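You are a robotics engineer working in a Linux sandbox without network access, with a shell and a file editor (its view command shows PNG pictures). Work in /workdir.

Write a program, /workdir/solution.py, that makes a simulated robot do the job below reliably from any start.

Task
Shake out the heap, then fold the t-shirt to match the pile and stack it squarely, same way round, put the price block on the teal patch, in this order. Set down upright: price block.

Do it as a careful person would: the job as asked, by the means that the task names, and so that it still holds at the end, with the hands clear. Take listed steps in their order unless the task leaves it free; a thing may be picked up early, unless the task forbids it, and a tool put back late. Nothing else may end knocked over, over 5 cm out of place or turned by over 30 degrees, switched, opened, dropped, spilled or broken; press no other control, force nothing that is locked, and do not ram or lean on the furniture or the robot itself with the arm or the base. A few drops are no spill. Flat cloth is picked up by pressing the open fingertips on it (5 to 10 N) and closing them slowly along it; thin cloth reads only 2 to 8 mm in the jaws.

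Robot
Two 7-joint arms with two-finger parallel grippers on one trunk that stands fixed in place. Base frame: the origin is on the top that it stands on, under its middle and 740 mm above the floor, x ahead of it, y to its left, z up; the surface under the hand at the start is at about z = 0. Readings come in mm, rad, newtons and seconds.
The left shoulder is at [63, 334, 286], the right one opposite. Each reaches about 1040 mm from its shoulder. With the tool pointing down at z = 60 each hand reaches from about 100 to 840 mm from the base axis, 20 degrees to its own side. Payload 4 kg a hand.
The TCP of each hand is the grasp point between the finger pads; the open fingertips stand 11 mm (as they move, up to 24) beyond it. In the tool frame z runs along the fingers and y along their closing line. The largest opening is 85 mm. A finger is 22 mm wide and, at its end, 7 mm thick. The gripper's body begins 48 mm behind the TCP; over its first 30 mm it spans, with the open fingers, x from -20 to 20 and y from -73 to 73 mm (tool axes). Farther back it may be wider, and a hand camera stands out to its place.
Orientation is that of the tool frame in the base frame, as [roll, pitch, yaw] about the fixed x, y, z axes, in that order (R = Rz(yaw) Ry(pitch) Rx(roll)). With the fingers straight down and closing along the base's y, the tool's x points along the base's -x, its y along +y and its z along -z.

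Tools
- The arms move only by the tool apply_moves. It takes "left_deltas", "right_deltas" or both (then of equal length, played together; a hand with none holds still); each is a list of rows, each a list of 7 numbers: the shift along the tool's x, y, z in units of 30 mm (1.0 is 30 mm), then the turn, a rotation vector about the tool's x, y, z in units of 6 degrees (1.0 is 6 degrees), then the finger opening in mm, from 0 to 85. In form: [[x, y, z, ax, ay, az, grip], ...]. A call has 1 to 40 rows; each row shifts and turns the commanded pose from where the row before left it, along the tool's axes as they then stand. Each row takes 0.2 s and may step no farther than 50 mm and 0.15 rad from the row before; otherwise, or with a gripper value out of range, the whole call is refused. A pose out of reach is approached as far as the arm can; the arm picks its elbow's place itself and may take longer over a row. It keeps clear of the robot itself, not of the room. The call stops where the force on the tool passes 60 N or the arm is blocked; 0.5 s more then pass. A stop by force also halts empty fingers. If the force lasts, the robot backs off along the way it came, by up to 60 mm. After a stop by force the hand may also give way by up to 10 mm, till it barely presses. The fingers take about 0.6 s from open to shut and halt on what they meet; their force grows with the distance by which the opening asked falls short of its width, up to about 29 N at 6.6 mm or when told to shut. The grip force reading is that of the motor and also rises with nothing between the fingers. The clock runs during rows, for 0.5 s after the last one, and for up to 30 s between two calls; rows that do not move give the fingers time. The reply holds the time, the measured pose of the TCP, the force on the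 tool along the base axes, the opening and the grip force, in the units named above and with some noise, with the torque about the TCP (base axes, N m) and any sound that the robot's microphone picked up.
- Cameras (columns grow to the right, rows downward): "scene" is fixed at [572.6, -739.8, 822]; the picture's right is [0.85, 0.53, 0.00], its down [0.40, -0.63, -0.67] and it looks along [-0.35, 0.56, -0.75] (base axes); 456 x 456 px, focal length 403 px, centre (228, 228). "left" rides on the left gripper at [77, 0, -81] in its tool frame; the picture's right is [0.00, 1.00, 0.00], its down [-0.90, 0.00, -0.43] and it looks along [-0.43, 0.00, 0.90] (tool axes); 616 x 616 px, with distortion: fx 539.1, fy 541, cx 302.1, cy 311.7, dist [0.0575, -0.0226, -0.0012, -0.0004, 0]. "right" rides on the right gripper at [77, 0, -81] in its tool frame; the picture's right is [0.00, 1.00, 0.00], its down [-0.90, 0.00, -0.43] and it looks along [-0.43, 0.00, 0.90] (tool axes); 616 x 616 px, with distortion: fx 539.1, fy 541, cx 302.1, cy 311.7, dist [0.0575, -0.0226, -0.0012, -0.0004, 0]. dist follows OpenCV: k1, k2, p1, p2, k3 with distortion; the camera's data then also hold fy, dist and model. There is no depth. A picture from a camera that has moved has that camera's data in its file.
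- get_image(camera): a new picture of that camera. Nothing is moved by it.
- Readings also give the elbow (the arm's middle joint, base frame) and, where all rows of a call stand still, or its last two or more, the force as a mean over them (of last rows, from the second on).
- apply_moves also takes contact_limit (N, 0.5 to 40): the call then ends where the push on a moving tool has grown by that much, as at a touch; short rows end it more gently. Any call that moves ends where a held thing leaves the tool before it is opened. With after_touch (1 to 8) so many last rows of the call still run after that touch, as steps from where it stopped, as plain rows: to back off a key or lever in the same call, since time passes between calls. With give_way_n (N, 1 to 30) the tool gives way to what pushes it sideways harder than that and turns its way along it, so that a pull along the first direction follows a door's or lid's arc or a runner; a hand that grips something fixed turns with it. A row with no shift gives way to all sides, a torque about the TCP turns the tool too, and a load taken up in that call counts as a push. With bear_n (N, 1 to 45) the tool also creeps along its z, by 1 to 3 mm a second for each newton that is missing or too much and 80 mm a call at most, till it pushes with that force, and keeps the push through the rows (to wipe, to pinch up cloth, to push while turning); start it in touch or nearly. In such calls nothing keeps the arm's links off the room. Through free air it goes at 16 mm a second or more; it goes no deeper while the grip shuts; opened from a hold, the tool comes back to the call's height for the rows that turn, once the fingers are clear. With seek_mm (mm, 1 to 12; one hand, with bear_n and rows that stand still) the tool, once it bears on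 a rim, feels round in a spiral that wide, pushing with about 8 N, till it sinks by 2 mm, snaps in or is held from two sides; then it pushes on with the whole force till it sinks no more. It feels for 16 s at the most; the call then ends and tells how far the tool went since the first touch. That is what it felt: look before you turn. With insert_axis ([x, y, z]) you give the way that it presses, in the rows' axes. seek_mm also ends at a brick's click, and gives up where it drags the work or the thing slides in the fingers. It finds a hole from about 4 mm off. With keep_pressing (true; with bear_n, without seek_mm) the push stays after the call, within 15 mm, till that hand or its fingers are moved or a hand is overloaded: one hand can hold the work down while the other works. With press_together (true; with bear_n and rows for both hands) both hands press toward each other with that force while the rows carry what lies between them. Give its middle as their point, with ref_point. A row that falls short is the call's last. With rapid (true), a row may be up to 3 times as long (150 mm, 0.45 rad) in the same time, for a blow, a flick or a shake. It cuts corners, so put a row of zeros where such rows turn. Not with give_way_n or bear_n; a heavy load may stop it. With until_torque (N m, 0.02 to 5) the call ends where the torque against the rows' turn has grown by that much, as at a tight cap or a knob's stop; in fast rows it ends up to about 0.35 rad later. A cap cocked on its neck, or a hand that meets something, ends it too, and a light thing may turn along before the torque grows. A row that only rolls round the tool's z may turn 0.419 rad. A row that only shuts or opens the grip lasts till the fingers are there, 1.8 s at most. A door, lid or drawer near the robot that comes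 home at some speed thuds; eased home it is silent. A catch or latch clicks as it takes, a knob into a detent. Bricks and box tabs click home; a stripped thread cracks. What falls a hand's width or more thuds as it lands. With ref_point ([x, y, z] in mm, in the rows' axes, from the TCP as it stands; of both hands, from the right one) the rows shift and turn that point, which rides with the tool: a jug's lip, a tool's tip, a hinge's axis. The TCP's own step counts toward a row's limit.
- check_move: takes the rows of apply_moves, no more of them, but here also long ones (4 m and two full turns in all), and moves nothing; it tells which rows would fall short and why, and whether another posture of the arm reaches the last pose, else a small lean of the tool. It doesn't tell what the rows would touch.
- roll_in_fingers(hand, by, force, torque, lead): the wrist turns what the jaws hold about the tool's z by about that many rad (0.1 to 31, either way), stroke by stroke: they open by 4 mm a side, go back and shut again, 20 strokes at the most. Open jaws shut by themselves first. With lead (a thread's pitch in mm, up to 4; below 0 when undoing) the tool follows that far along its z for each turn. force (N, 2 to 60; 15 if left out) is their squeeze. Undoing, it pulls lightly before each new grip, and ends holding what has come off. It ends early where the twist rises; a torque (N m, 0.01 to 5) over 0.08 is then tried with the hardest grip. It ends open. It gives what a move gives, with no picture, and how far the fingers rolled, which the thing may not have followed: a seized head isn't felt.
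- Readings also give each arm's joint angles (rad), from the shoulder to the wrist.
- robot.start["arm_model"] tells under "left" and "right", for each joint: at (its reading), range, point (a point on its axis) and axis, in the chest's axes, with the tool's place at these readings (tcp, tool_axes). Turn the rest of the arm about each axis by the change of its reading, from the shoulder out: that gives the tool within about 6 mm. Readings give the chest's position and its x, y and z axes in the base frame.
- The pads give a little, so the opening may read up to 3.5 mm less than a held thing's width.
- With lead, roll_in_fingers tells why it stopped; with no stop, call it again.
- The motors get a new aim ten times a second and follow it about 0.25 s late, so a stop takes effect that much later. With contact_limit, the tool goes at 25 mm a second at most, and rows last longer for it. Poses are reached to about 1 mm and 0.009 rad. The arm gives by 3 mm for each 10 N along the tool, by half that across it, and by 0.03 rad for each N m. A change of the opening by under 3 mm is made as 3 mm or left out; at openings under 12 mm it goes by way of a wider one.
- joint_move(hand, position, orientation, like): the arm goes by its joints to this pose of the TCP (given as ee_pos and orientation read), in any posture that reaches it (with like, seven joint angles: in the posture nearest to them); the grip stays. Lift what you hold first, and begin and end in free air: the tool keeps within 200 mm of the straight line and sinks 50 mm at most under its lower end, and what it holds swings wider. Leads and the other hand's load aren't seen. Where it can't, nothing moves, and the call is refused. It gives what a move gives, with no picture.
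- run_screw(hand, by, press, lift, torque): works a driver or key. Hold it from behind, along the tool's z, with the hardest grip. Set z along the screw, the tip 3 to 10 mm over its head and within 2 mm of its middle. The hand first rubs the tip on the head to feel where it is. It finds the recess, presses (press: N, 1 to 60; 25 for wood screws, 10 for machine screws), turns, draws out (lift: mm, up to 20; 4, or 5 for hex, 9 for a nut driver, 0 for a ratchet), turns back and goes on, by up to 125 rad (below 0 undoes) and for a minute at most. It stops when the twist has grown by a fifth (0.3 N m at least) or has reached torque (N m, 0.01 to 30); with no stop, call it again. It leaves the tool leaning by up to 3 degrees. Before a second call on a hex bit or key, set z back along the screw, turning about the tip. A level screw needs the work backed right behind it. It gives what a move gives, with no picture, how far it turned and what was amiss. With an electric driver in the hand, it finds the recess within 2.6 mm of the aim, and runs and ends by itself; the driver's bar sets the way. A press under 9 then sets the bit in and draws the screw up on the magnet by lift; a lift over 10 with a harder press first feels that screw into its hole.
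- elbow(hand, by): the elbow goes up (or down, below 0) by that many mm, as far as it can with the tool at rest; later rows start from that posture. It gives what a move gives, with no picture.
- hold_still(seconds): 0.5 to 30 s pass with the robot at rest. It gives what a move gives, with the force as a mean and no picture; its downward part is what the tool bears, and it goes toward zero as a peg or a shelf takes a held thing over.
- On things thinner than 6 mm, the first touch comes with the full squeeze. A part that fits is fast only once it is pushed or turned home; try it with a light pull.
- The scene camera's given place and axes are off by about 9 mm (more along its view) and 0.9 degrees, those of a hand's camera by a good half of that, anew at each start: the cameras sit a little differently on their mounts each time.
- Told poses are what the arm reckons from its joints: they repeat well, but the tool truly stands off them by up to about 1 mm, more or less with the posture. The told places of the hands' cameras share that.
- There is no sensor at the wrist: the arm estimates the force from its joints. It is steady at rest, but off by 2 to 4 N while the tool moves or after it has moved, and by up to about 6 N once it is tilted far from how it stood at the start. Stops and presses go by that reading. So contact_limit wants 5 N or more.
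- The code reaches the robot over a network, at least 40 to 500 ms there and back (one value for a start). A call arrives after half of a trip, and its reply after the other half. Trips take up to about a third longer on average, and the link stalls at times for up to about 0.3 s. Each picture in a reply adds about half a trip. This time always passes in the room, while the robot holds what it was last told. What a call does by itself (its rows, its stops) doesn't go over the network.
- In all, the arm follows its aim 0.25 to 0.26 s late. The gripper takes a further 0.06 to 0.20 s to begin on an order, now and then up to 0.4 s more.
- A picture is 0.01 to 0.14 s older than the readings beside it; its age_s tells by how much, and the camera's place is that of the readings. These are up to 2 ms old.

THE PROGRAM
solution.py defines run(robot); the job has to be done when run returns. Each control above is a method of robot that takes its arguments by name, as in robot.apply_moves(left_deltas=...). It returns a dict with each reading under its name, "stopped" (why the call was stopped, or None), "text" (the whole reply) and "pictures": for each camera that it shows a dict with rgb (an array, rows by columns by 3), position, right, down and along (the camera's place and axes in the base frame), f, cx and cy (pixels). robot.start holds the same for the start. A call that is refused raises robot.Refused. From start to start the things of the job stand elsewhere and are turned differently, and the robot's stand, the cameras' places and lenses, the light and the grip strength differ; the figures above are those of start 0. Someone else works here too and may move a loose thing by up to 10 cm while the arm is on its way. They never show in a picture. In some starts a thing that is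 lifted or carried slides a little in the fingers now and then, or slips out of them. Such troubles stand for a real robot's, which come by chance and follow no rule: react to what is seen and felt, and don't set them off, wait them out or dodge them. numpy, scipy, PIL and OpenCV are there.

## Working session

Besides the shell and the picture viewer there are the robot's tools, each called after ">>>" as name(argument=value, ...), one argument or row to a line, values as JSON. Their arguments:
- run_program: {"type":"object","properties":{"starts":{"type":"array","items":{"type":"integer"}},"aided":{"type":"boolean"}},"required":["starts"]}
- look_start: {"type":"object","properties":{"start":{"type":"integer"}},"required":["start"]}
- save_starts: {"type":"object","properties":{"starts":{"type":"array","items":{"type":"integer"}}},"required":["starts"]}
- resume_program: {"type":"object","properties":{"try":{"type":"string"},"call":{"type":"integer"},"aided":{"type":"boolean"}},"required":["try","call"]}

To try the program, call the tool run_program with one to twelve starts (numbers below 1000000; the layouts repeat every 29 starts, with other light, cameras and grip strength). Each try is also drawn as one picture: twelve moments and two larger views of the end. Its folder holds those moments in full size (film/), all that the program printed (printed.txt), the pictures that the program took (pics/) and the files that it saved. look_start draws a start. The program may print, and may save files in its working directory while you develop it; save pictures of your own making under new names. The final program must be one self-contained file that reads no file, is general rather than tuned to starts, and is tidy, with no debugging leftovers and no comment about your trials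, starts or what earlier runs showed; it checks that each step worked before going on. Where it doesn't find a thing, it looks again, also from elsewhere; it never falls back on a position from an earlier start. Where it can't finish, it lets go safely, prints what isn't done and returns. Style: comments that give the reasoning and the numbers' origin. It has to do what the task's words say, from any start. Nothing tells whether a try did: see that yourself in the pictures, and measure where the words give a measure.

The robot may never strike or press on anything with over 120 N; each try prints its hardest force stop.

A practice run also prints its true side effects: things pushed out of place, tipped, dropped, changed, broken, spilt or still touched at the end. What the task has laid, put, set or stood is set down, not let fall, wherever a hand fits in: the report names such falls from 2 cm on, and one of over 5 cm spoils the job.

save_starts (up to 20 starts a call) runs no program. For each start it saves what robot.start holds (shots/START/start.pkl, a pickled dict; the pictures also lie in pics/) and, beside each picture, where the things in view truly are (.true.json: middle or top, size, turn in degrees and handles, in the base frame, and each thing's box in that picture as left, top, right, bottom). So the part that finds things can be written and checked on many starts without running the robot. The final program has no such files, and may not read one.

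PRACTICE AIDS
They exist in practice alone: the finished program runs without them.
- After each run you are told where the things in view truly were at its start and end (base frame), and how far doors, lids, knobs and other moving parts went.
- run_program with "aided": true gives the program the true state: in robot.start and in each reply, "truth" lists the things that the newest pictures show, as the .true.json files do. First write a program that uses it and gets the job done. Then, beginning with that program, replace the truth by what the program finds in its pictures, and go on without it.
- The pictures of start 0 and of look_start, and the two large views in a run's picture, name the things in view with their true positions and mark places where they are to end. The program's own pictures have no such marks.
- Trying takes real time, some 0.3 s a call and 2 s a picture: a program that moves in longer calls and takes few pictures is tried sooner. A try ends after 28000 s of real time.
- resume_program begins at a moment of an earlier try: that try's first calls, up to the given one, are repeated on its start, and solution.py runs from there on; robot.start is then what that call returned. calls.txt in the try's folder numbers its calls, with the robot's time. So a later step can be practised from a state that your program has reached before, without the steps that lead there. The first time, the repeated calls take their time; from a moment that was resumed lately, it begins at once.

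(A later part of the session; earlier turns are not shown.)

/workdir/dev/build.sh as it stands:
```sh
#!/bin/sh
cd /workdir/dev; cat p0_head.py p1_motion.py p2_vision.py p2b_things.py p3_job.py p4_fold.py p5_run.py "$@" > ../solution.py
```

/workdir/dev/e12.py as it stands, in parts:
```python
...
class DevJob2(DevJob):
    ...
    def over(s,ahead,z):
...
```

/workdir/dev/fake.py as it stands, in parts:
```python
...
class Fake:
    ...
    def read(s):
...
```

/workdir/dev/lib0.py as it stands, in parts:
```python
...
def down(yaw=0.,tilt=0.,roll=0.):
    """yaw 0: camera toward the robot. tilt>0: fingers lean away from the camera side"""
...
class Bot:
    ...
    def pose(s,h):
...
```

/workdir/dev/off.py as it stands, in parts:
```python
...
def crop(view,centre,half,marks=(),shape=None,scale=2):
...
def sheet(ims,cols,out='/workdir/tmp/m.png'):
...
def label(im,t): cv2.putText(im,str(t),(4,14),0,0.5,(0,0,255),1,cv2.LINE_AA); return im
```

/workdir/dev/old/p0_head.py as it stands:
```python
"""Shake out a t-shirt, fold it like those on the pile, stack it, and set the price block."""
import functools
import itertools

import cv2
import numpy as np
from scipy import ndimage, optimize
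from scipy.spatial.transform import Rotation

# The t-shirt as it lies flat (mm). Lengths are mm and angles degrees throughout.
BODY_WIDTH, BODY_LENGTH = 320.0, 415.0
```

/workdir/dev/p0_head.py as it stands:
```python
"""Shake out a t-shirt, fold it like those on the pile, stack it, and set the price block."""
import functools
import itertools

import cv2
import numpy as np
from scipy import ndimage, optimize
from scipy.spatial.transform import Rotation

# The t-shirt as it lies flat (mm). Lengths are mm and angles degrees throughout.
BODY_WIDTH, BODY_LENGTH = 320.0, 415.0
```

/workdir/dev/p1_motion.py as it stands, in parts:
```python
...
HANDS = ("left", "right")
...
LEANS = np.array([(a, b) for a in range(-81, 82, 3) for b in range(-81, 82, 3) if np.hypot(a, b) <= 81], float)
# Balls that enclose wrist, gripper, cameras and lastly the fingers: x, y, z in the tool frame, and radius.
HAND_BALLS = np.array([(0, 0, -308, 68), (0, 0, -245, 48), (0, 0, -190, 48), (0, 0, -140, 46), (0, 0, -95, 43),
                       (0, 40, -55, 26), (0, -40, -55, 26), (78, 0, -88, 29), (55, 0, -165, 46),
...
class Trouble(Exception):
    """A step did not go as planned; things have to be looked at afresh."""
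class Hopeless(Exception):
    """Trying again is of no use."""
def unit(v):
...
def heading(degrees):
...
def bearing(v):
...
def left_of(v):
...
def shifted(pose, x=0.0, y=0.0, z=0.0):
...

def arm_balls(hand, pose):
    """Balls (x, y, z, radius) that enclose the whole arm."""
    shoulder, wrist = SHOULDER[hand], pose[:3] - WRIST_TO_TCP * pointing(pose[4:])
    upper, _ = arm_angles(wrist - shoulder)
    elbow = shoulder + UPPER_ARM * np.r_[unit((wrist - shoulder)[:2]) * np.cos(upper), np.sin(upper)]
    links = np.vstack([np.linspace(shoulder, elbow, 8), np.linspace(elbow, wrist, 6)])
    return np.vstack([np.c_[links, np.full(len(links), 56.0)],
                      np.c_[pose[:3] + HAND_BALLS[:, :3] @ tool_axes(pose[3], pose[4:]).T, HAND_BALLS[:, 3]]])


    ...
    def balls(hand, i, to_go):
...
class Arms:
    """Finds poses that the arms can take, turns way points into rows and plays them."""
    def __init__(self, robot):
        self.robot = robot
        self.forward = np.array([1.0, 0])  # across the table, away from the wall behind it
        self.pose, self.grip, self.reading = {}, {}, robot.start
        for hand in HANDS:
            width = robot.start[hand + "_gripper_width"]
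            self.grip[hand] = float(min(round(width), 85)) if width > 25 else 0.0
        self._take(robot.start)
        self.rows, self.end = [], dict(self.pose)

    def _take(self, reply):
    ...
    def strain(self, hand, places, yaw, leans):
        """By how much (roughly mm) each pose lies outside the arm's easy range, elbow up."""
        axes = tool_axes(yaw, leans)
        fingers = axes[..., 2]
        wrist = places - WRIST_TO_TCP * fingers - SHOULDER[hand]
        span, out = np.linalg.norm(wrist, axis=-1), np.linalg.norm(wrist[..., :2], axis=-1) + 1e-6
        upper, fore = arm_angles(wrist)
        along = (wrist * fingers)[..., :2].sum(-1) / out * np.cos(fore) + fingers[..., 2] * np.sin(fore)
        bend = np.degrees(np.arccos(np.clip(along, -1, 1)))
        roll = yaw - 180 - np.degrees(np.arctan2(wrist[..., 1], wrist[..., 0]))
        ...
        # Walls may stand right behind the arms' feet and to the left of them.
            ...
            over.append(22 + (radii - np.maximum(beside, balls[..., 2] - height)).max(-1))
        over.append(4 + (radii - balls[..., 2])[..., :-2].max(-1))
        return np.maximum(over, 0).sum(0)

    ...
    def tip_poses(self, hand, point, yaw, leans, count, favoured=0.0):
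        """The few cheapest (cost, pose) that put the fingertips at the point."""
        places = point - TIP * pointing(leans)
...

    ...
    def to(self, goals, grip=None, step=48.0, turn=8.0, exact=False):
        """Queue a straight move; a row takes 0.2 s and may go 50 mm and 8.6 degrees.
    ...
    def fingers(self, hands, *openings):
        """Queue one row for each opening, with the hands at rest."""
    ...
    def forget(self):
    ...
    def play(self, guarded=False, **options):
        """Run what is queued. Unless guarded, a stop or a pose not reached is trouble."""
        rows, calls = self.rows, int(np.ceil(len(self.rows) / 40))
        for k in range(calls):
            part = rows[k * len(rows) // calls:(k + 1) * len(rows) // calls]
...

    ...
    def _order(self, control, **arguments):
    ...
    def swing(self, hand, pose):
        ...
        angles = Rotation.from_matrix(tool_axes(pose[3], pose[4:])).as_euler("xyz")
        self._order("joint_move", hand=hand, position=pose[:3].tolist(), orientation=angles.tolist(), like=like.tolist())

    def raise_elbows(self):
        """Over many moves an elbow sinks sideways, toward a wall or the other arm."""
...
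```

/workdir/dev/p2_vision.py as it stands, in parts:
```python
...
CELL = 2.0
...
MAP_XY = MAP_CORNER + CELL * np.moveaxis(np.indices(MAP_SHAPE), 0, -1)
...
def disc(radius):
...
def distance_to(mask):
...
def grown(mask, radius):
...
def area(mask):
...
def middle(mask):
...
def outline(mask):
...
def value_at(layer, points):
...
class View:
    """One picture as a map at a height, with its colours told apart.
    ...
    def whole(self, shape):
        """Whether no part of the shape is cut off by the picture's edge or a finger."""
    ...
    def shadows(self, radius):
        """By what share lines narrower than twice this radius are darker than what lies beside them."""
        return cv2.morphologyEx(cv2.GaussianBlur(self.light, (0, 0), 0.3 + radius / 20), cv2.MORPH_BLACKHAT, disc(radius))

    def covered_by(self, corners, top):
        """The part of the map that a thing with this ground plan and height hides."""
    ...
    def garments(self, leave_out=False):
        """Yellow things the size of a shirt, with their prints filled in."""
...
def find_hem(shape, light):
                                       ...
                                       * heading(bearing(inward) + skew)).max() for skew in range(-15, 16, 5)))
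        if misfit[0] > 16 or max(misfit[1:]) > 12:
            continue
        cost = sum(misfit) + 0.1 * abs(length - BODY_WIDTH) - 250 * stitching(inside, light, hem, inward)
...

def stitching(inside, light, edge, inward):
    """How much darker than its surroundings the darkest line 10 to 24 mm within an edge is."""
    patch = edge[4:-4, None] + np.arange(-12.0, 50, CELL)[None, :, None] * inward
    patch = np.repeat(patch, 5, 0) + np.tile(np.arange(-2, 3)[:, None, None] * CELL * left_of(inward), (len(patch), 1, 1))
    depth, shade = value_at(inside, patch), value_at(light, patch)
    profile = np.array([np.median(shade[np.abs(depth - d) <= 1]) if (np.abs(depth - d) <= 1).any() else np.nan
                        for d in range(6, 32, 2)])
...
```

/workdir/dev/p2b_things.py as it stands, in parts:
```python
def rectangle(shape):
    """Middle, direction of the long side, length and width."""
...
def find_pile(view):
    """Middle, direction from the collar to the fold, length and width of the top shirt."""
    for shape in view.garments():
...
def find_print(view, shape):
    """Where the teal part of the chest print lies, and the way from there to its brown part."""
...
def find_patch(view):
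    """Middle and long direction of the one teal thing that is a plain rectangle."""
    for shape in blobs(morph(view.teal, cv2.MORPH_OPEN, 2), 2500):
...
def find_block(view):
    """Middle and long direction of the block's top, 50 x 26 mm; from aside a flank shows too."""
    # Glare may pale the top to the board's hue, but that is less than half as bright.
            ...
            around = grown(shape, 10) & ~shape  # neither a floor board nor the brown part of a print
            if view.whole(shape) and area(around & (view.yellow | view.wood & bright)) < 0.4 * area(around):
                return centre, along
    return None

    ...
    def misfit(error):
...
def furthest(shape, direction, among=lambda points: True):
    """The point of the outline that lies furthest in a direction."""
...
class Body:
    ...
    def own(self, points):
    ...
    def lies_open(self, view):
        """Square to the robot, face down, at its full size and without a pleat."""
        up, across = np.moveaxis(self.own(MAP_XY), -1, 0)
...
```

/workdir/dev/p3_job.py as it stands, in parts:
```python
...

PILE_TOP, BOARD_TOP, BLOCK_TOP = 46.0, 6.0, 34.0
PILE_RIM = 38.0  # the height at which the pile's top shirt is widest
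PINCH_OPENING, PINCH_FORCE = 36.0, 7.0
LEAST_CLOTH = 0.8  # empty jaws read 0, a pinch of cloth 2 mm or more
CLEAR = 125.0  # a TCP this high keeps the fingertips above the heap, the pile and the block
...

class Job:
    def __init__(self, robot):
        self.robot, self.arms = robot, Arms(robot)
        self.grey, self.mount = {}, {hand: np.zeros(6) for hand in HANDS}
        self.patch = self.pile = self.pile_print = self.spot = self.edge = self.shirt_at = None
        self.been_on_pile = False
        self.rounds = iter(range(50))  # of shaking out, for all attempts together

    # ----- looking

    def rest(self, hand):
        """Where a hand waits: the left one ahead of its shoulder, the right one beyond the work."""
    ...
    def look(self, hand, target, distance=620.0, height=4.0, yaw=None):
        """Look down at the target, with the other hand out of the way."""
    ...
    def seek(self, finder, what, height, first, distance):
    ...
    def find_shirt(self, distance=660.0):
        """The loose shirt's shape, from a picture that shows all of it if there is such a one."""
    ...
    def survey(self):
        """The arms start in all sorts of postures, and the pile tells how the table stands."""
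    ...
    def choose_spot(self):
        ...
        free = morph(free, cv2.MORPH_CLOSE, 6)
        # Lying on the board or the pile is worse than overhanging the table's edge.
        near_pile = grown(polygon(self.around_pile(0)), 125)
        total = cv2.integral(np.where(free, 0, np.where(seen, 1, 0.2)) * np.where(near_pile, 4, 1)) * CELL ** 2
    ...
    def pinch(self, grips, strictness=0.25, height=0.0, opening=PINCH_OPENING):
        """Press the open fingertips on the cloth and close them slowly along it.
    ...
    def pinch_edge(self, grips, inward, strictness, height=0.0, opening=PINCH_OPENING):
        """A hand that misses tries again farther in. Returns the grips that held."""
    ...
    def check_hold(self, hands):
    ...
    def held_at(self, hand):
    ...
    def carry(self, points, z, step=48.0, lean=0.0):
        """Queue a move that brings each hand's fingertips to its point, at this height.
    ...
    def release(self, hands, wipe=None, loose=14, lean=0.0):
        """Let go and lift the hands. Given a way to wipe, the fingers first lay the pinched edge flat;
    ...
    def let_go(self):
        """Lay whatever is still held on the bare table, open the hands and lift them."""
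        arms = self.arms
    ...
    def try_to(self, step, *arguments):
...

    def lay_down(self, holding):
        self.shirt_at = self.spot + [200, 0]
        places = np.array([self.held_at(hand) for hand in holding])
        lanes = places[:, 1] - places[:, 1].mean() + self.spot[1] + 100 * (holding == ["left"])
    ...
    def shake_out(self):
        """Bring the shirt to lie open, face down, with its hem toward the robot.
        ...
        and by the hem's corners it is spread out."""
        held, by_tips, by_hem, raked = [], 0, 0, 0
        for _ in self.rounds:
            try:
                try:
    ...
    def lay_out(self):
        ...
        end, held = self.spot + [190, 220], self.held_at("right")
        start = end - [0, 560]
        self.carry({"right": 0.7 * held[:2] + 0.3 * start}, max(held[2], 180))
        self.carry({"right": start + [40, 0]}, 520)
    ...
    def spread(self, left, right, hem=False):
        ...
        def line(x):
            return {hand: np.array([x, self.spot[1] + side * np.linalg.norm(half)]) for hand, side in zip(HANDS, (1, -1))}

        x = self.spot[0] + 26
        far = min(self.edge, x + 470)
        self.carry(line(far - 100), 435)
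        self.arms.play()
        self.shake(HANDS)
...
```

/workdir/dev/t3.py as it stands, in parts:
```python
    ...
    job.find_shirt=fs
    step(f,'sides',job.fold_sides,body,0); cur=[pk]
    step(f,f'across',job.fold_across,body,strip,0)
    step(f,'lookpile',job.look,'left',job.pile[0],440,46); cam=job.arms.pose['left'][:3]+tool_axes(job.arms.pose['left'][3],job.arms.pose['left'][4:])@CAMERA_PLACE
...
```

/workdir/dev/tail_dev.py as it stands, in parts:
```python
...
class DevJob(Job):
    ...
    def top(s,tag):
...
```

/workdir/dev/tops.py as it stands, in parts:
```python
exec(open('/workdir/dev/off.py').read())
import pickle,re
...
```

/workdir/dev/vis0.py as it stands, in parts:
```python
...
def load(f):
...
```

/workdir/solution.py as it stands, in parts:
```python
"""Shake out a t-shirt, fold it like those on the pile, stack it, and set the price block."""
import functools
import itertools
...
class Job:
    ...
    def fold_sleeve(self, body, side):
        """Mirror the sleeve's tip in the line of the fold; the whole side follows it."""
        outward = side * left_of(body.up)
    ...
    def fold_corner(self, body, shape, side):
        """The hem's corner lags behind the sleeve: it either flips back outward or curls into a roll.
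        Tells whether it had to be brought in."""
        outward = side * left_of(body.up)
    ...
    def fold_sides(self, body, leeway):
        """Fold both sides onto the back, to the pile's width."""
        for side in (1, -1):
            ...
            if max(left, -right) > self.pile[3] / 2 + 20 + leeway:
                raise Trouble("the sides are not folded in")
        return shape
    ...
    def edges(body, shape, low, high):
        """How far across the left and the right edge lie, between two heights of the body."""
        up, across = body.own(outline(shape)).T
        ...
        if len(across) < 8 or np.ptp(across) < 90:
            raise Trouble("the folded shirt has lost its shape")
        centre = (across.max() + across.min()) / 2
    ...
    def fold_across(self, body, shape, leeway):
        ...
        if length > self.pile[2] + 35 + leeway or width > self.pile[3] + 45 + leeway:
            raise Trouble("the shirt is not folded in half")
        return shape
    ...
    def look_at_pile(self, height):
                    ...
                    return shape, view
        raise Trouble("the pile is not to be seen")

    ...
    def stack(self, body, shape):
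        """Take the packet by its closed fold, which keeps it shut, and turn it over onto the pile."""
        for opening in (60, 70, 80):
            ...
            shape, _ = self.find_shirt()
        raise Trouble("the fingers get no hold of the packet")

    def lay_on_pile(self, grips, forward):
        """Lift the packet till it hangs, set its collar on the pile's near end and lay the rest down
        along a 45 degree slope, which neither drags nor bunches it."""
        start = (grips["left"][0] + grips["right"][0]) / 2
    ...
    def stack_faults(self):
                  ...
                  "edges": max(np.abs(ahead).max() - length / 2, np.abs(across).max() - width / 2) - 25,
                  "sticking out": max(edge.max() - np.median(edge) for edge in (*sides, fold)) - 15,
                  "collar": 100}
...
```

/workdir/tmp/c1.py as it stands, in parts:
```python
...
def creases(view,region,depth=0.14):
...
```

View /workdir/tmp/m.png

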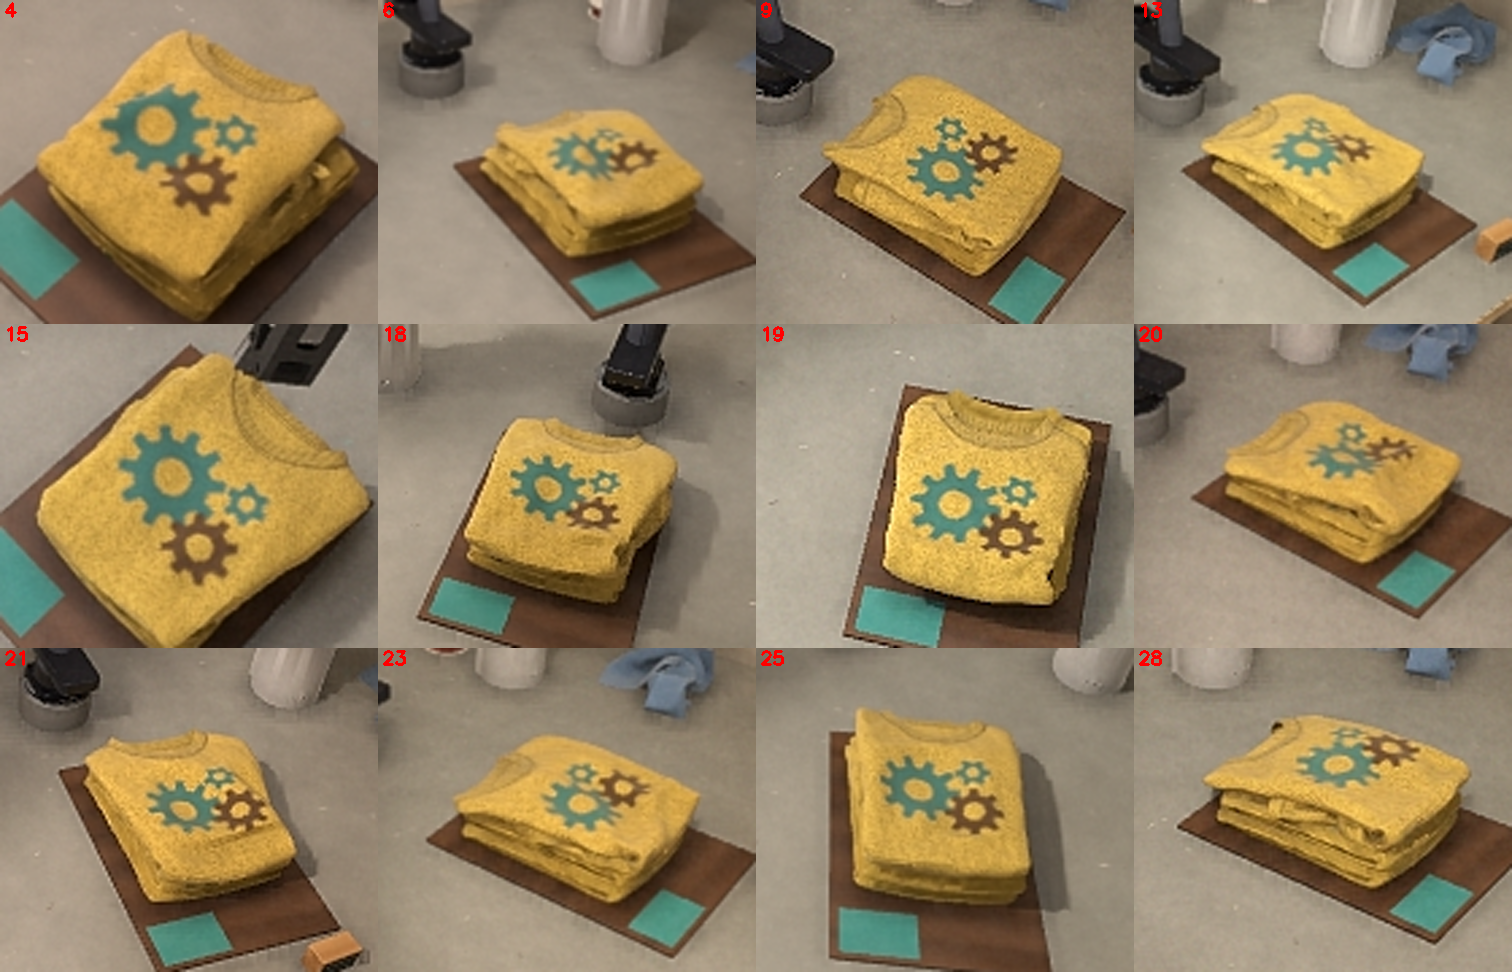

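View /workdir/runs/018_start21/film.png

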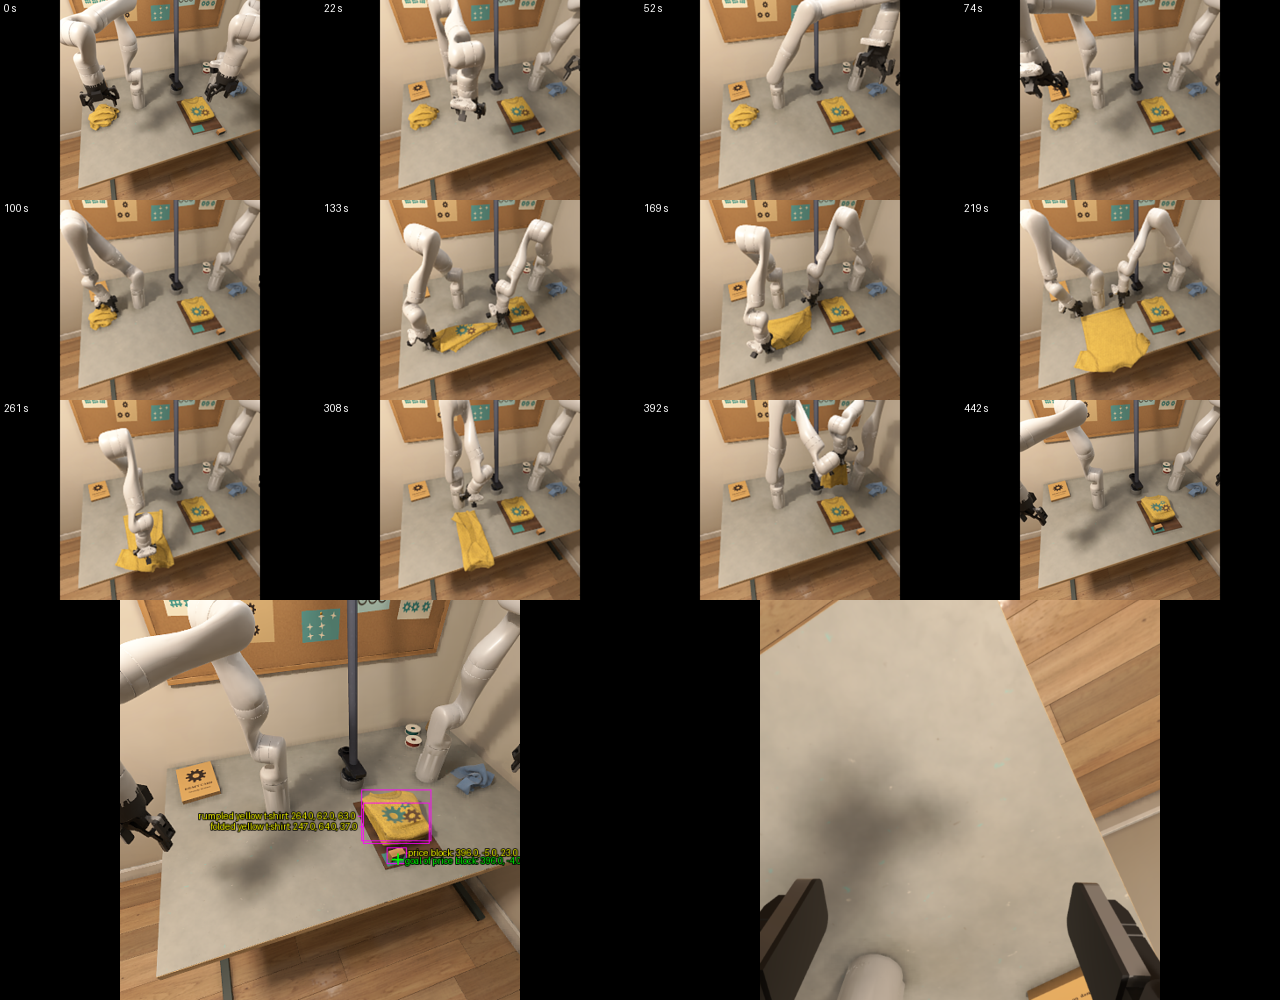

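```bash
cd /workdir; cat > tmp/a.py <<'E'
exec(open('/workdir/dev/off.py').read())
import pickle,re
items=[]
for f in sorted(glob.glob('runs/016_start*/top[12].pkl')+glob.glob('runs/017_start*/top[15].pkl')+glob.glob('runs/018_start*/top1.pkl')):
    pic,grey,pile,pp,truth=pickle.load(open(f,'rb')); v=View(pic,grey,60.); c,al,L,W=pile
    sh=[g for g in v.garments() if value_at(g,c)]
    if not sh: continue
    sh=sh[0]; z=[x for x in truth if 'neck' in x]; z=z[0]['top_z'] if z else 0
    face=(distance_to(~sh)>22)&((MAP_XY-c)@al>-25)&~grown(sh&~v.yellow,6)
    s=v.shadows(14); a=area(face&(s>0.2))
    im=crop(v,c,150,scale=1.1); label(im,f[6:8]+'/'+f[14:-4].replace('top','')); cv2.putText(im,f'{a:.0f} z{z:.0f}',(2,160),0,0.5,(255,0,0),1,cv2.LINE_AA); items.append((a,im))
items.sort(key=lambda x:x[0]); print(len(items)); sheet([i for _,i in items],9)
E
python3 tmp/a.py
```

```text
44
```

View /workdir/tmp/m.png

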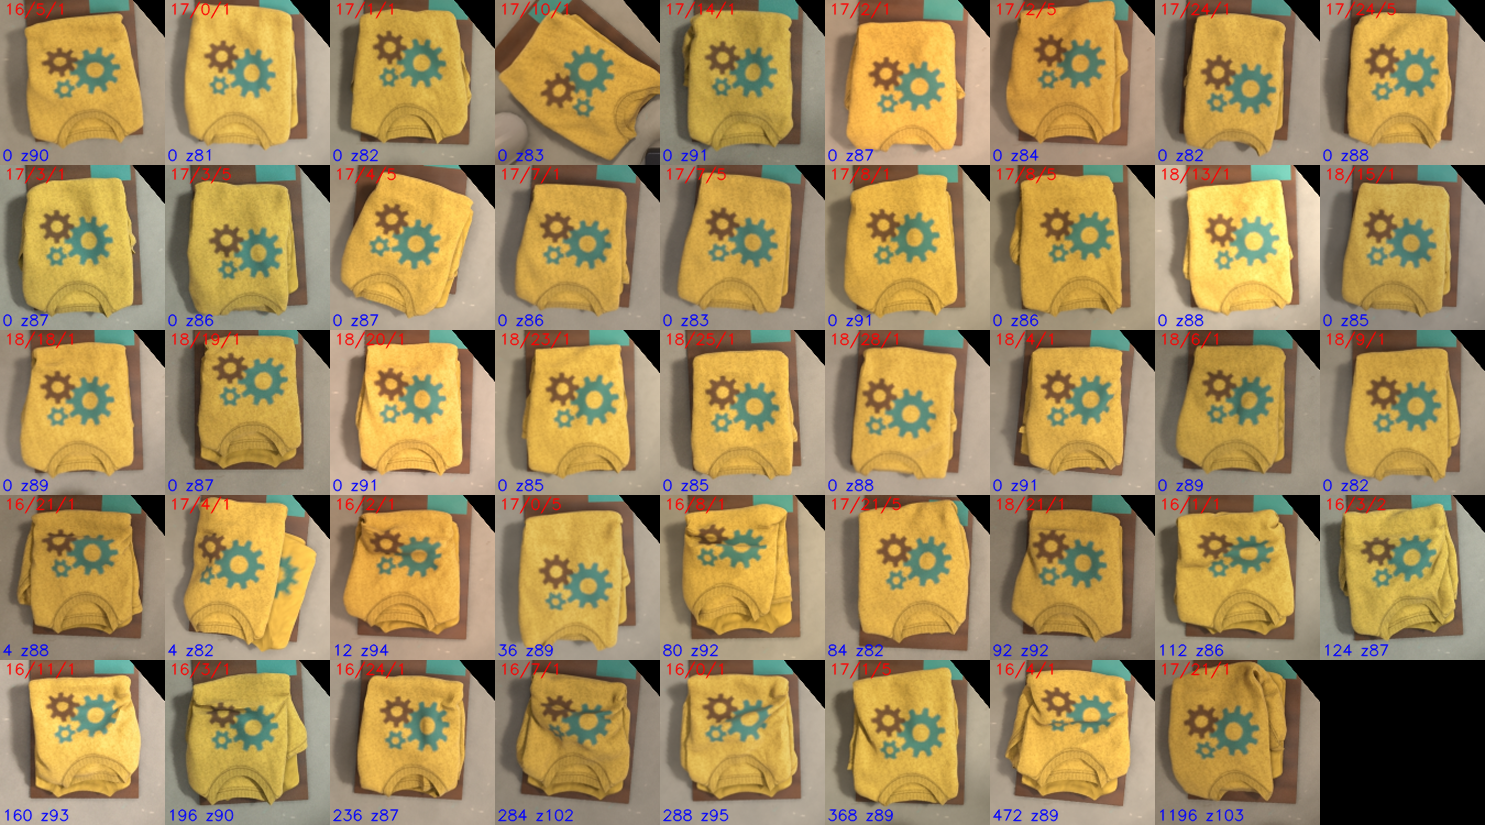

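```bash
cd /workdir/dev; for f in p0_head p1_motion p2_vision p2b_things p3_job p4_fold p5_run; do cp $f.py old/${f}_018.py; done
cat > p0_head.py <<'E'
"""Shake out a t-shirt, fold it like those on the pile, stack it, and set the price block.

1. Survey: the hand cameras find the pile, the teal patch and a free spot, and are calibrated on the patch.
2. Shake out: the shirt is hung from its tips, shaken and laid down until it lies open, face down.
3. Fold: both sides go onto the back, to the pile's width, and the hem goes up to the shoulders.
4. Stack: the packet is turned over onto the pile and measured; if it isn't neat, it is folded again.
5. The price block is set on the patch.

Lengths are mm and angles degrees, in the base frame, unless said otherwise.
"""
import functools
import itertools

import cv2
import numpy as np
from scipy import ndimage, optimize
from scipy.spatial.transform import Rotation

BODY_WIDTH, BODY_LENGTH = 320.0, 415.0  # the flat shirt, from seam to seam and from hem to shoulders


E
python3 - <<'E'
def sub(f,a,b):
    s=open(f).read(); assert s.count(a)==1,(f,a,s.count(a)); open(f,'w').write(s.replace(a,b))
f='p1_motion.py'
sub(f,'''# Balls that enclose wrist, gripper, cameras and lastly the fingers: x, y, z in the tool frame, and radius.
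''','''# Balls that enclose the wrist's wide housing, the gripper, the cameras and lastly the fingers:
# x, y, z in the tool frame, and radius.
''')
sub(f,'''        self.pose, self.grip, self.reading = {}, {}, robot.start
        for hand in HANDS:
            width = robot.start[hand + "_gripper_width"]
            self.grip[hand] = float(min(round(width), 85)) if width > 25 else 0.0
        self._take(robot.start)
        self.rows, self.end = [], dict(self.pose)
''','''        self.pose, self.reading = {}, robot.start  # as last measured
        self.grip = dict.fromkeys(HANDS, 85.0)  # as last ordered
        self._take(robot.start)
        self.rows, self.end = [], dict(self.pose)  # what is queued, and where that ends
''')
sub(f,'''def arm_balls(hand, pose):
    """Balls (x, y, z, radius) that enclose the whole arm."""''','''def arm_balls(hand, pose):
    """Balls (x, y, z, radius) that enclose the whole arm; its links are some 100 mm thick."""''')
sub(f,'''        over.append(4 + (radii - balls[..., 2])[..., :-2].max(-1))
''','''        over.append(4 + (radii - balls[..., 2])[..., :-2].max(-1))  # only fingers may reach the table
''')
sub(f,'''        """The few cheapest (cost, pose) that put the fingertips at the point."""''','''        """The few cheapest (cost, pose) that put the fingertips at the point. Strain weighs most,
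        then the degrees from the favoured lean, then those from the present one."""''')
sub(f,'''        self._order("joint_move", hand=hand, position=pose[:3].tolist(), orientation=angles.tolist(), like=like.tolist())
''','''        self._order("joint_move", hand=hand, position=pose[:3].tolist(),
                    orientation=angles.tolist(), like=like.tolist())
''')
sub(f,'''        rows, calls = self.rows, int(np.ceil(len(self.rows) / 40))
''','''        rows, calls = self.rows, int(np.ceil(len(self.rows) / 40))  # a call takes 40 rows
''')
f='p2_vision.py'
sub(f,'''        """By what share lines narrower than twice this radius are darker than what lies beside them."""
        return cv2.morphologyEx(cv2.GaussianBlur(self.light, (0, 0), 0.3 + radius / 20), cv2.MORPH_BLACKHAT, disc(radius))
''','''        """By what share lines narrower than twice this radius are darker than what lies beside them."""
        ungrained = cv2.GaussianBlur(self.light, (0, 0), 0.3 + radius / 20)
        return cv2.morphologyEx(ungrained, cv2.MORPH_BLACKHAT, disc(radius))
''')
sub(f,'''        if misfit[0] > 16 or max(misfit[1:]) > 12:
''','''        if misfit[0] > 16 or max(misfit[1:]) > 12:  # more than the waviness of a loosely laid edge
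''')
sub(f,'''    patch = edge[4:-4, None] + np.arange(-12.0, 50, CELL)[None, :, None] * inward
    patch = np.repeat(patch, 5, 0) + np.tile(np.arange(-2, 3)[:, None, None] * CELL * left_of(inward), (len(patch), 1, 1))
    depth, shade = value_at(inside, patch), value_at(light, patch)
''','''    band = edge[4:-4, None] + np.arange(-12.0, 50, CELL)[:, None] * inward
    band = np.array([band + k * CELL * left_of(inward) for k in range(-2, 3)])
    depth, shade = value_at(inside, band), value_at(light, band)
''')
f='p2b_things.py'
sub(f,'''    """Middle, direction from the collar to the fold, length and width of the top shirt."""''',
'''    """Middle, direction from the collar to the fold, length and width of the top shirt:
    a full rectangle of about half the shirt's length, with the print showing."""''')
sub(f,'''    """Middle and long direction of the one teal thing that is a plain rectangle."""''','''    """Middle and long direction of the one teal thing that is a plain rectangle, 80 x 50 mm."""''')
sub(f,'''    """Middle and long direction of the block's top, 50 x 26 mm; from aside a flank shows too."""''','''    """Middle, long direction and width of the block's top, 50 x 26 mm; from aside a flank shows too."""''')
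sub(f,'''area(around):
                return centre, along
''','''area(around):
                return centre, along, width
''')
sub(f,'''        """Square to the robot, face down, at its full size and without a pleat."""''','''        """Square to the robot within 14 degrees, face down, at its full size and without a pleat."""''')
f='p3_job.py'
sub(f,'''PILE_TOP, BOARD_TOP, BLOCK_TOP = 46.0, 6.0, 34.0
''','''PILE_TOP, BOARD_TOP, BLOCK_TOP = 46.0, 6.0, 34.0  # heights; the pile is two shirts on the board
''')
sub(f,'''PINCH_OPENING, PINCH_FORCE = 36.0, 7.0
''','''PINCH_OPENING = 36.0  # gathers enough cloth to hold, yet leaves only a small pucker
PINCH_FORCE = 7.0  # N; flat cloth wants 5 to 10
''')
sub(f,'''        self.robot, self.arms = robot, Arms(robot)
        self.grey, self.mount = {}, {hand: np.zeros(6) for hand in HANDS}
        self.patch = self.pile = self.pile_print = self.spot = self.edge = self.shirt_at = None
        self.been_on_pile = False
        self.rounds = iter(range(50))  # of shaking out, for all attempts together
''','''        self.robot, self.arms = robot, Arms(robot)
        self.grey = {}  # the table's colour in each camera
        self.mount = {hand: np.zeros(6) for hand in HANDS}  # how each camera sits off its told place
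        self.patch = self.pile = self.pile_print = None  # as their finders return them
        self.spot = self.edge = None  # where the hem's middle is to lie, and the x of the table's edge beyond
        self.shirt_at, self.been_on_pile = None, False
        self.rounds_left = 54  # of shaking out, for all attempts together; one takes about eight
''')
sub(f,'''        for _ in self.rounds:
''','''        while self.rounds_left:
            self.rounds_left -= 1
''')
sub(f,'''        held, by_tips, by_hem, raked = [], 0, 0, 0
''','''        held = []  # where the points last held were laid down
        by_tips, by_hem, raked = 0, 0, 0  # rounds running of each kind
''')
sub(f,'''        # Lying on the board or the pile is worse than overhanging the table's edge.
''','''        # With its sleeves the shirt needs 540 mm across. Lying on the board or the pile is worse than
        # overhanging the table's edge, and the hem can be no nearer than x = 136 for the arms' feet.
''')
sub(f,'''        """Lay whatever is still held''','''        """Lay whatever cloth is still held''')
sub(f,'''    def lay_down(self, holding):
''','''    def lay_down(self, holding):
        """Lift the cloth clear of the pile and trail it onto the free spot."""
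''')
sub(f,'''        x = self.spot[0] + 26
        far = min(self.edge, x + 470)
''','''        x = self.spot[0] + 26  # the hem ends about that far behind the pinches
        far = min(self.edge, x + 470)  # an edge farther off than a shirt's length is of no use
''')
sub(f,'''        self.carry(line(far - 100), 435)
''','''        self.carry(line(far - 100), 435)  # the whole length hangs free
''')
sub(f,'''        start = end - [0, 560]
''','''        start = end - [0, 560]  # the shirt's diagonal
''')
sub(f,'''            return {hand: np.array([x, self.spot[1] + side * np.linalg.norm(half)]) for hand, side in zip(HANDS, (1, -1))}
''','''            return hands_at(np.array([x, self.spot[1]]), np.array([1.0, 0]), np.linalg.norm(half))
''')
sub(f,'''

class Job:
''','''

def hands_at(centre, forward, half):
    """A point for each hand, this far to its own side of the centre."""
    return {"left": centre + half * left_of(forward), "right": centre - half * left_of(forward)}


class Job:
''')
E
cat > p4_fold.py <<'E'

    # ----- folding

    def turn_over(self, grips, targets, landing, wipe=0.0, strictness=0.8):
        """Carry the gripped edge over to its targets and let go at the landing height. A fold rolls on at the
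        lightest pull but never back, so the path stays under the 45 degree slope that ends at the target."""
        inward = unit(sum(targets[hand] - grips[hand][0] for hand in grips))
        held = self.pinch_edge(grips, 10 * inward, strictness)
        # A grip that had to be taken farther in ends that much sooner.
        ways = {hand: targets[hand] + grips[hand][0] - 2 * held[hand][0] for hand in grips}
        far = min(np.linalg.norm(way) for way in ways.values())
        top = max(0.8 * far - 20, 5) / 1.7  # where a rise of 0.9 meets a fall of 0.8, with 20 mm to spare
        for done, z in ((top, landing + 10 + 0.9 * top), (far - 12, landing + 2), (far, landing)):
            self.carry({hand: held[hand][0] + done / far * ways[hand] for hand in grips}, z, 32)
        self.release(grips, wipe * inward if wipe else None)

    def fold_sleeve(self, body, side):
        """Mirror the sleeve's tip in the line of the fold; the whole side follows it."""
        outward = side * left_of(body.up)
        end = furthest(body.shape, outward + 0.15 * body.up, lambda p: body.own(p)[:, 0] > 230)
        point = middle(body.shape & (np.linalg.norm(MAP_XY - (end - 18 * outward), axis=-1) < 26))
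        point += outward * ((end - point) @ outward - 12)
        up, across = body.own(point)
        # The turn takes up 14 mm of cloth. The left side goes first and that much tighter, as the inner
        # flap loosens when the packet hangs; the right sleeve lands higher, on top of it.
        slack, landing = (0, 12) if side == 1 else (14, 24)
        # Drawn 20 mm toward the collar, a sleeve also pulls the side seam in at the waist.
        target = body.place(up + 20, side * (self.pile[3] + slack) - across)
        self.turn_over({"right": (point, outward)}, {"right": target}, landing, wipe=20)

    def fold_corner(self, body, shape, side):
        """The hem's corner lags behind the sleeve: it either flips back outward or curls into a roll.
        Tells whether it had to be brought in."""
        outward = side * left_of(body.up)
        tip = furthest(shape, outward - 0.2 * body.up, lambda p: body.own(p)[:, 0] < 130)
        up, across = body.own(tip) * [1, side]
        if across < self.pile[3] / 2 + 5:
            return False
        if up > 22 and across > 112:  # flipped: the corner itself goes to its mirror image
            self.turn_over({"right": (tip - 13 * outward, outward)}, {"right": body.place(16, side * 26)}, 14, wipe=12)
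        else:  # rolled: an edge comes in by about half the way that its grip goes
            edge = side * self.edges(body, shape, 15, 35)[side < 0]
            point = body.place(25, side * (edge - 11))
            self.turn_over({"right": (point, outward)}, {"right": point - max(1.6 * (edge - 70), 35) * outward}, 14)
        return True

    def fold_sides(self, body):
        """Fold both sides onto the back, to the pile's width."""
        for side in (1, -1):
            self.fold_sleeve(body, side)
        shape, _ = self.find_shirt()
        for _ in range(2):
            if any([self.fold_corner(body, shape, side) for side in (1, -1)]):
                shape, _ = self.find_shirt()
        for low in (20, 110, 200, 330):  # hem, waist, chest and shoulders
            left, right = self.edges(body, shape, low, low + 40)
            if max(left, -right) > self.pile[3] / 2 + 18:
                raise Trouble("the sides are not folded in")
        return shape

    @staticmethod
    def edges(body, shape, low, high):
        """How far across the left and the right edge lie, between two heights of the body."""
        up, across = body.own(outline(shape)).T
        across = across[(up > low) & (up < high)]
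        if len(across) < 8 or np.ptp(across) < 90:
            raise Trouble("the folded shirt has lost its shape")
        centre = (across.max() + across.min()) / 2
        return np.percentile(across[across > centre + 40], 75), np.percentile(across[across < centre - 40], 25)

    def near_grips(self, body, shape, half, inset):
        """Two grips at the end toward the robot, this far from its middle and from its edge."""
        up, across = body.own(outline(shape)).T
        centre, grips = np.mean(self.edges(body, shape, up.min() + 30, up.min() + 60)), {}
        for hand, lane in zip(HANDS, (centre + half, centre - half)):
            edge = up[np.abs(across - lane) < 8]
            if not len(edge):
                raise Trouble("the folded shirt has lost its shape")
            grips[hand] = body.place(edge.min() + inset, lane), body.up
        return grips

    def fold_across(self, body, shape):
        """Bring the hem up to the shoulders, held where the side flaps lie on it."""
        half, centre = 52, np.mean(self.edges(body, shape, 300, 370))
        targets = hands_at(body.place(BODY_LENGTH - 8, centre), body.up, half)
        self.turn_over(self.near_grips(body, shape, half, 12), targets, 18, strictness=0.5)
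        shape, _ = self.find_shirt()
        length, width = np.ptp(body.own(outline(shape)), axis=0)
        if length > self.pile[2] + 35 or width > self.pile[3] + 45:  # more than hanging will straighten
            raise Trouble("the shirt is not folded in half")
        return shape

    # ----- stacking

    def look_at_pile(self, height):
        for distance, yaw in ((490, 130), (570, 130), (540, 200)):
            view = self.look("left", self.pile[0], distance, height, yaw)
            for shape in view.garments():
                if value_at(shape, self.pile[0]) and view.whole(shape):
                    return shape, view
        raise Trouble("the pile is not to be seen")

    def measure_pile(self):
        """It may have been moved since it was first seen."""
        shape, view = self.look_at_pile(PILE_RIM)
        self.pile = find_pile(view) or self.pile
        self.pile_print = find_print(view, shape) or self.pile_print

    def stack(self, body, shape):
        """Take the packet by its closed fold, which keeps it shut, and turn it over onto the pile."""
        for opening in (60, 70, 80):
            # One finger lands on the table 12 mm before the fold. All eight layers read 6 mm or more;
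            # with less, a side flap is not caught and would fall open.
            grips = self.near_grips(body, shape, 48, opening / 2 - 12)
            self.pinch(grips, 0.8, 14, opening)
            if min(self.arms.width(hand) for hand in HANDS) > (5.8 if opening < 80 else 3):
                return self.lay_on_pile(grips, body.up)
            self.release(HANDS)
            shape, _ = self.find_shirt()
        raise Trouble("the fingers get no hold of the packet")

    def lay_on_pile(self, grips, forward):
        """Lift the packet till it hangs, set its collar on the pile's near end and lay the rest down
        along a 45 degree slope, which neither drags nor bunches it."""
        start = (grips["left"][0] + grips["right"][0]) / 2
        half = np.linalg.norm(grips["left"][0] - start)
        centre, along, hanging, _ = self.pile  # the packet hangs as long as the pile is
        high = PILE_TOP + hanging + 45
        # The fold stands out 20 mm beyond the fingertips, and the inner flap loosens 5 mm to the left.
        last = centre + (hanging / 2 - 20) * along - 5 * left_of(along)
        self.been_on_pile = True
        for ahead, z in ((0.4 * hanging, self.held_at("left")[2] + 0.65 * hanging), (0.7 * hanging, high)):
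            self.carry(hands_at(start + ahead * forward, forward, half), z, 32)
        self.carry(hands_at(last - (hanging + 10) * along, along, half), high)
        self.arms.fingers(HANDS, 0, 0, 0, 0, 0).play()  # a second for the swinging to die down
        self.check_hold(HANDS)
        # The fingers come to point back along the cloth, so that they leave the fold flat as they draw off it.
        for back, z, lean in ((hanging + 10, hanging + 12, 0), (110, 115, 21), (20, 32, 42), (0, 18, 42)):
            self.carry(hands_at(last - back * along, along, half), PILE_TOP + z, 25, -lean * along)
            if back == 110:
                self.arms.play()  # the last bit starts from where the hands truly are
        self.release(HANDS, 35 * along, 24, -42 * along)

    def stack_margins(self):
        """By how many mm the stacked shirt keeps within each limit of a neat fold: 25 mm for its size and
        edges and 15 mm for what sticks out, as the task has it, and 25 mm for the collar and for creases."""
        shape, view = self.look_at_pile(PILE_TOP + 14)  # the height at which the packet is widest
        centre, along, length, width = self.pile
        length, width = length + 9, width + 7  # the pile is that much larger below its rounded top
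        axes = np.array([along, left_of(along)]).T
        ahead, across = ((outline(shape) - centre) @ axes).T
        edges = [side * across[(side * across > 50) & (np.abs(ahead) < length / 2 - 25)] for side in (1, -1)]
        edges.append(ahead[(ahead > 50) & (np.abs(across) < width / 2 - 15)])
        printed = find_print(view, shape)
        if printed is None or min(len(edge) for edge in edges) == 0:
            raise Trouble("the shirt does not lie face up on the pile")
        # The outline can't tell this shirt's collar from the one below, but the print can: the collar lies
        # 130 mm from it. The soft shirt wears it 21 mm nearer the collar and 8 mm more to the left than the pile.
        model = self.pile_print or printed
        shift = (printed[0] - model[0]) @ axes - [-21, 8]
        aside = shift[1] - 130 * np.sin(np.radians(printed[1] - model[1])) - (across.max() + across.min()) / 2
        # Rim, collar and print have dark lines of their own; a crease's shadow is 6 mm wide.
        plain = (distance_to(~shape) > 22) & ((MAP_XY - centre) @ along > -25) & ~grown(shape & ~view.yellow, 6)
        return {"size": 25 - max(abs(np.ptp(ahead) - length), abs(np.ptp(across) - width)),
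                "edges": 25 - max(np.abs(ahead).max() - length / 2, np.abs(across).max() - width / 2),
                "sticking out": 15 - max(edge.max() - np.median(edge) for edge in edges),
                "collar": 25 - max(abs(aside), abs(shift[0])),
                "creases": 25 - area(plain & (view.shadows(14) > 0.2)) / 6}

    def fold_and_stack(self):
        """Tells whether the stack is neat. One that isn't is taken off and folded again, if enough
        rounds are left to get it back. The first two have to spare 3 mm, the camera's error."""
        for attempts_left in range(5, -1, -1):
            try:
                body = self.shake_out()
                shape = self.fold_across(body, self.fold_sides(body))
                self.measure_pile()
                self.stack(body, shape)
                margins = self.stack_margins()
            except Trouble as trouble:
                print(f"Starting over: {trouble}.")
                self.let_go()
                continue
            print("Stacked, with mm to spare:", ", ".join(f"{name} {mm:.0f}" for name, mm in margins.items()))
            least = min(margins.values())
            if least > (3 if attempts_left > 3 else 0) or not attempts_left or self.rounds_left < 18:
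                return least > 0
        raise Hopeless("the last attempt did not end on the pile")
E
cat > p5_run.py <<'E'

    # ----- the price block

    def set_block(self):
        with contextlib.suppress(Trouble):  # the stack may now hide part of the patch, seen whole before
            self.patch = self.seek(find_patch, "teal patch", BOARD_TOP, self.patch[0], 420)
        near = self.patch[0] + 150 * left_of(self.pile[1])  # this view takes in the board's far end and its left
        for _ in range(6):
            near, along, _ = self.seek(find_block, "price block", BLOCK_TOP, near, 480)
            try:
                block = find_block(self.look("left", near, 270, BLOCK_TOP, self.yaw_along(along)))
                if block is None:
                    continue
                # The patch is 12 mm wider than the block on each side. On its side the block shows 34 mm.
                if np.linalg.norm(block[0] - self.patch[0]) < 7 and abs(block[1] @ self.patch[1]) > 0.98:
                    if block[2] > 32:
                        raise Hopeless("the price block has tipped over")
                    return
                self.move_block(block, self.patch)
                near = self.patch[0]
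            except Trouble as trouble:
                print(f"Looking for the block again: {trouble}.")
                self.arms.forget()
                self.arms.fingers(["left"], 72, 72, 72).play()
        raise Hopeless("the price block would not stay on the patch")

    @staticmethod
    def yaw_along(direction):
        """The yaw that closes the fingers along a direction, with the camera away from the pile."""
        return (bearing(direction) - 10) % 180 + 100

    def move_block(self, block, patch):
        """Take the block by its ends and carry it 10 mm over the board, where a slip does no harm."""
        arms, yaw = self.arms, self.yaw_along(block[1])
        turn = (bearing(patch[1]) - bearing(block[1]) + 90) % 180 - 90
        height = BLOCK_TOP - 3  # the fingertips then end 10 mm above the table

        def at(place, z, yaw, tilt):
            return np.array([*place, z, yaw, *(tilt * heading(yaw))])

        # The tool keeps one tilt throughout, so that the block stays upright.
        def cost(tilt):
            ends = at(block[0], height, yaw, tilt), at(patch[0], height, yaw + turn, tilt)
            return 5 * sum(arms.strain("left", end[:3], end[3], end[4:]) for end in ends) + abs(tilt)

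        tilt = min(range(-30, 31, 2), key=cost)
        arms.to({"left": at(block[0], BLOCK_TOP + 30, yaw, tilt)}, 72).play()
        arms.to({"left": at(block[0], height, yaw, tilt)}, step=5).play(guarded=True, contact_limit=8)
        if arms.pose["left"][2] > height + 5:
            raise Trouble("the fingers met something")
        arms.fingers(["left"], 56, 48, 40, 40).play()  # 10 mm under its length gives the full squeeze
        if not 44 < arms.width("left") < 54:
            raise Trouble("the block is not in the fingers")
        # Round the pile: first out to the patch's distance, then sideways.
        corner = block[0] + self.pile[1] * max(0, (patch[0] - block[0]) @ self.pile[1])
        for place, turned in ((block[0], 0), (corner, 0), (patch[0], turn)):
            arms.to({"left": at(place, height + BOARD_TOP + 10, yaw + turned, tilt)}, step=25)
        arms.play()
        arms.to({"left": at(patch[0], height - 1, yaw + turn, tilt)}, step=1.5).play(guarded=True, contact_limit=6)
        arms.fingers(["left"], 50, 60, 72, 72).to({"left": shifted(arms.end["left"], z=70)}, step=25).play()

    def withdraw(self):
        self.let_go()
        self.try_to(self.travel, {hand: self.rest(hand) for hand in HANDS})


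def run(robot):
    job = Job(robot)
    undone = {"shirt": "the shirt is not folded and stacked", "block": "the price block is not set on the teal patch"}
    try:
        try:
            job.survey()
        except Trouble:  # once more, from the postures that the arms have now
            job.survey()
        if job.fold_and_stack():
            del undone["shirt"]
        else:
            undone["shirt"] = "the shirt lies on the pile, but not neatly"
        job.set_block()
        del undone["block"]
    except (Trouble, Hopeless) as reason:
        print(f"Giving up: {reason}.")
    finally:
        job.withdraw()
    print(f"Not done: {'; '.join(undone.values())}." if undone else "The job is done.")
E
sed -i 's/^import functools/import contextlib\nimport functools/' p0_head.py
sed -i 's/job.fold_sides,body,0)/job.fold_sides,body)/; s/job.fold_across,body,strip,0)/job.fold_across,body,strip)/' t3.py
cd ..; sh dev/build.sh; wc -l solution.py; awk 'length>120{print FILENAME":"FNR}' solution.py; ALL=1 python3 dev/t3.py 0 10 21 | sed "s/'[a-z]*:postl-\?[0-9]*',\? \?//g"
```

```text
1368 solution.py
solution.py:1038
0 gap 24@stack back 4@hem leans [[262, -42, -6], [94, -36, 6]] cpu 16 []
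10 gap 9@stack back -20@off leans [[290, -24, -36], [143, -18, -18]] cpu 20 []
21 gap 21@stack back -35@look leans [[258, -42, 0], [90, -36, 12]] cpu 18 []
```

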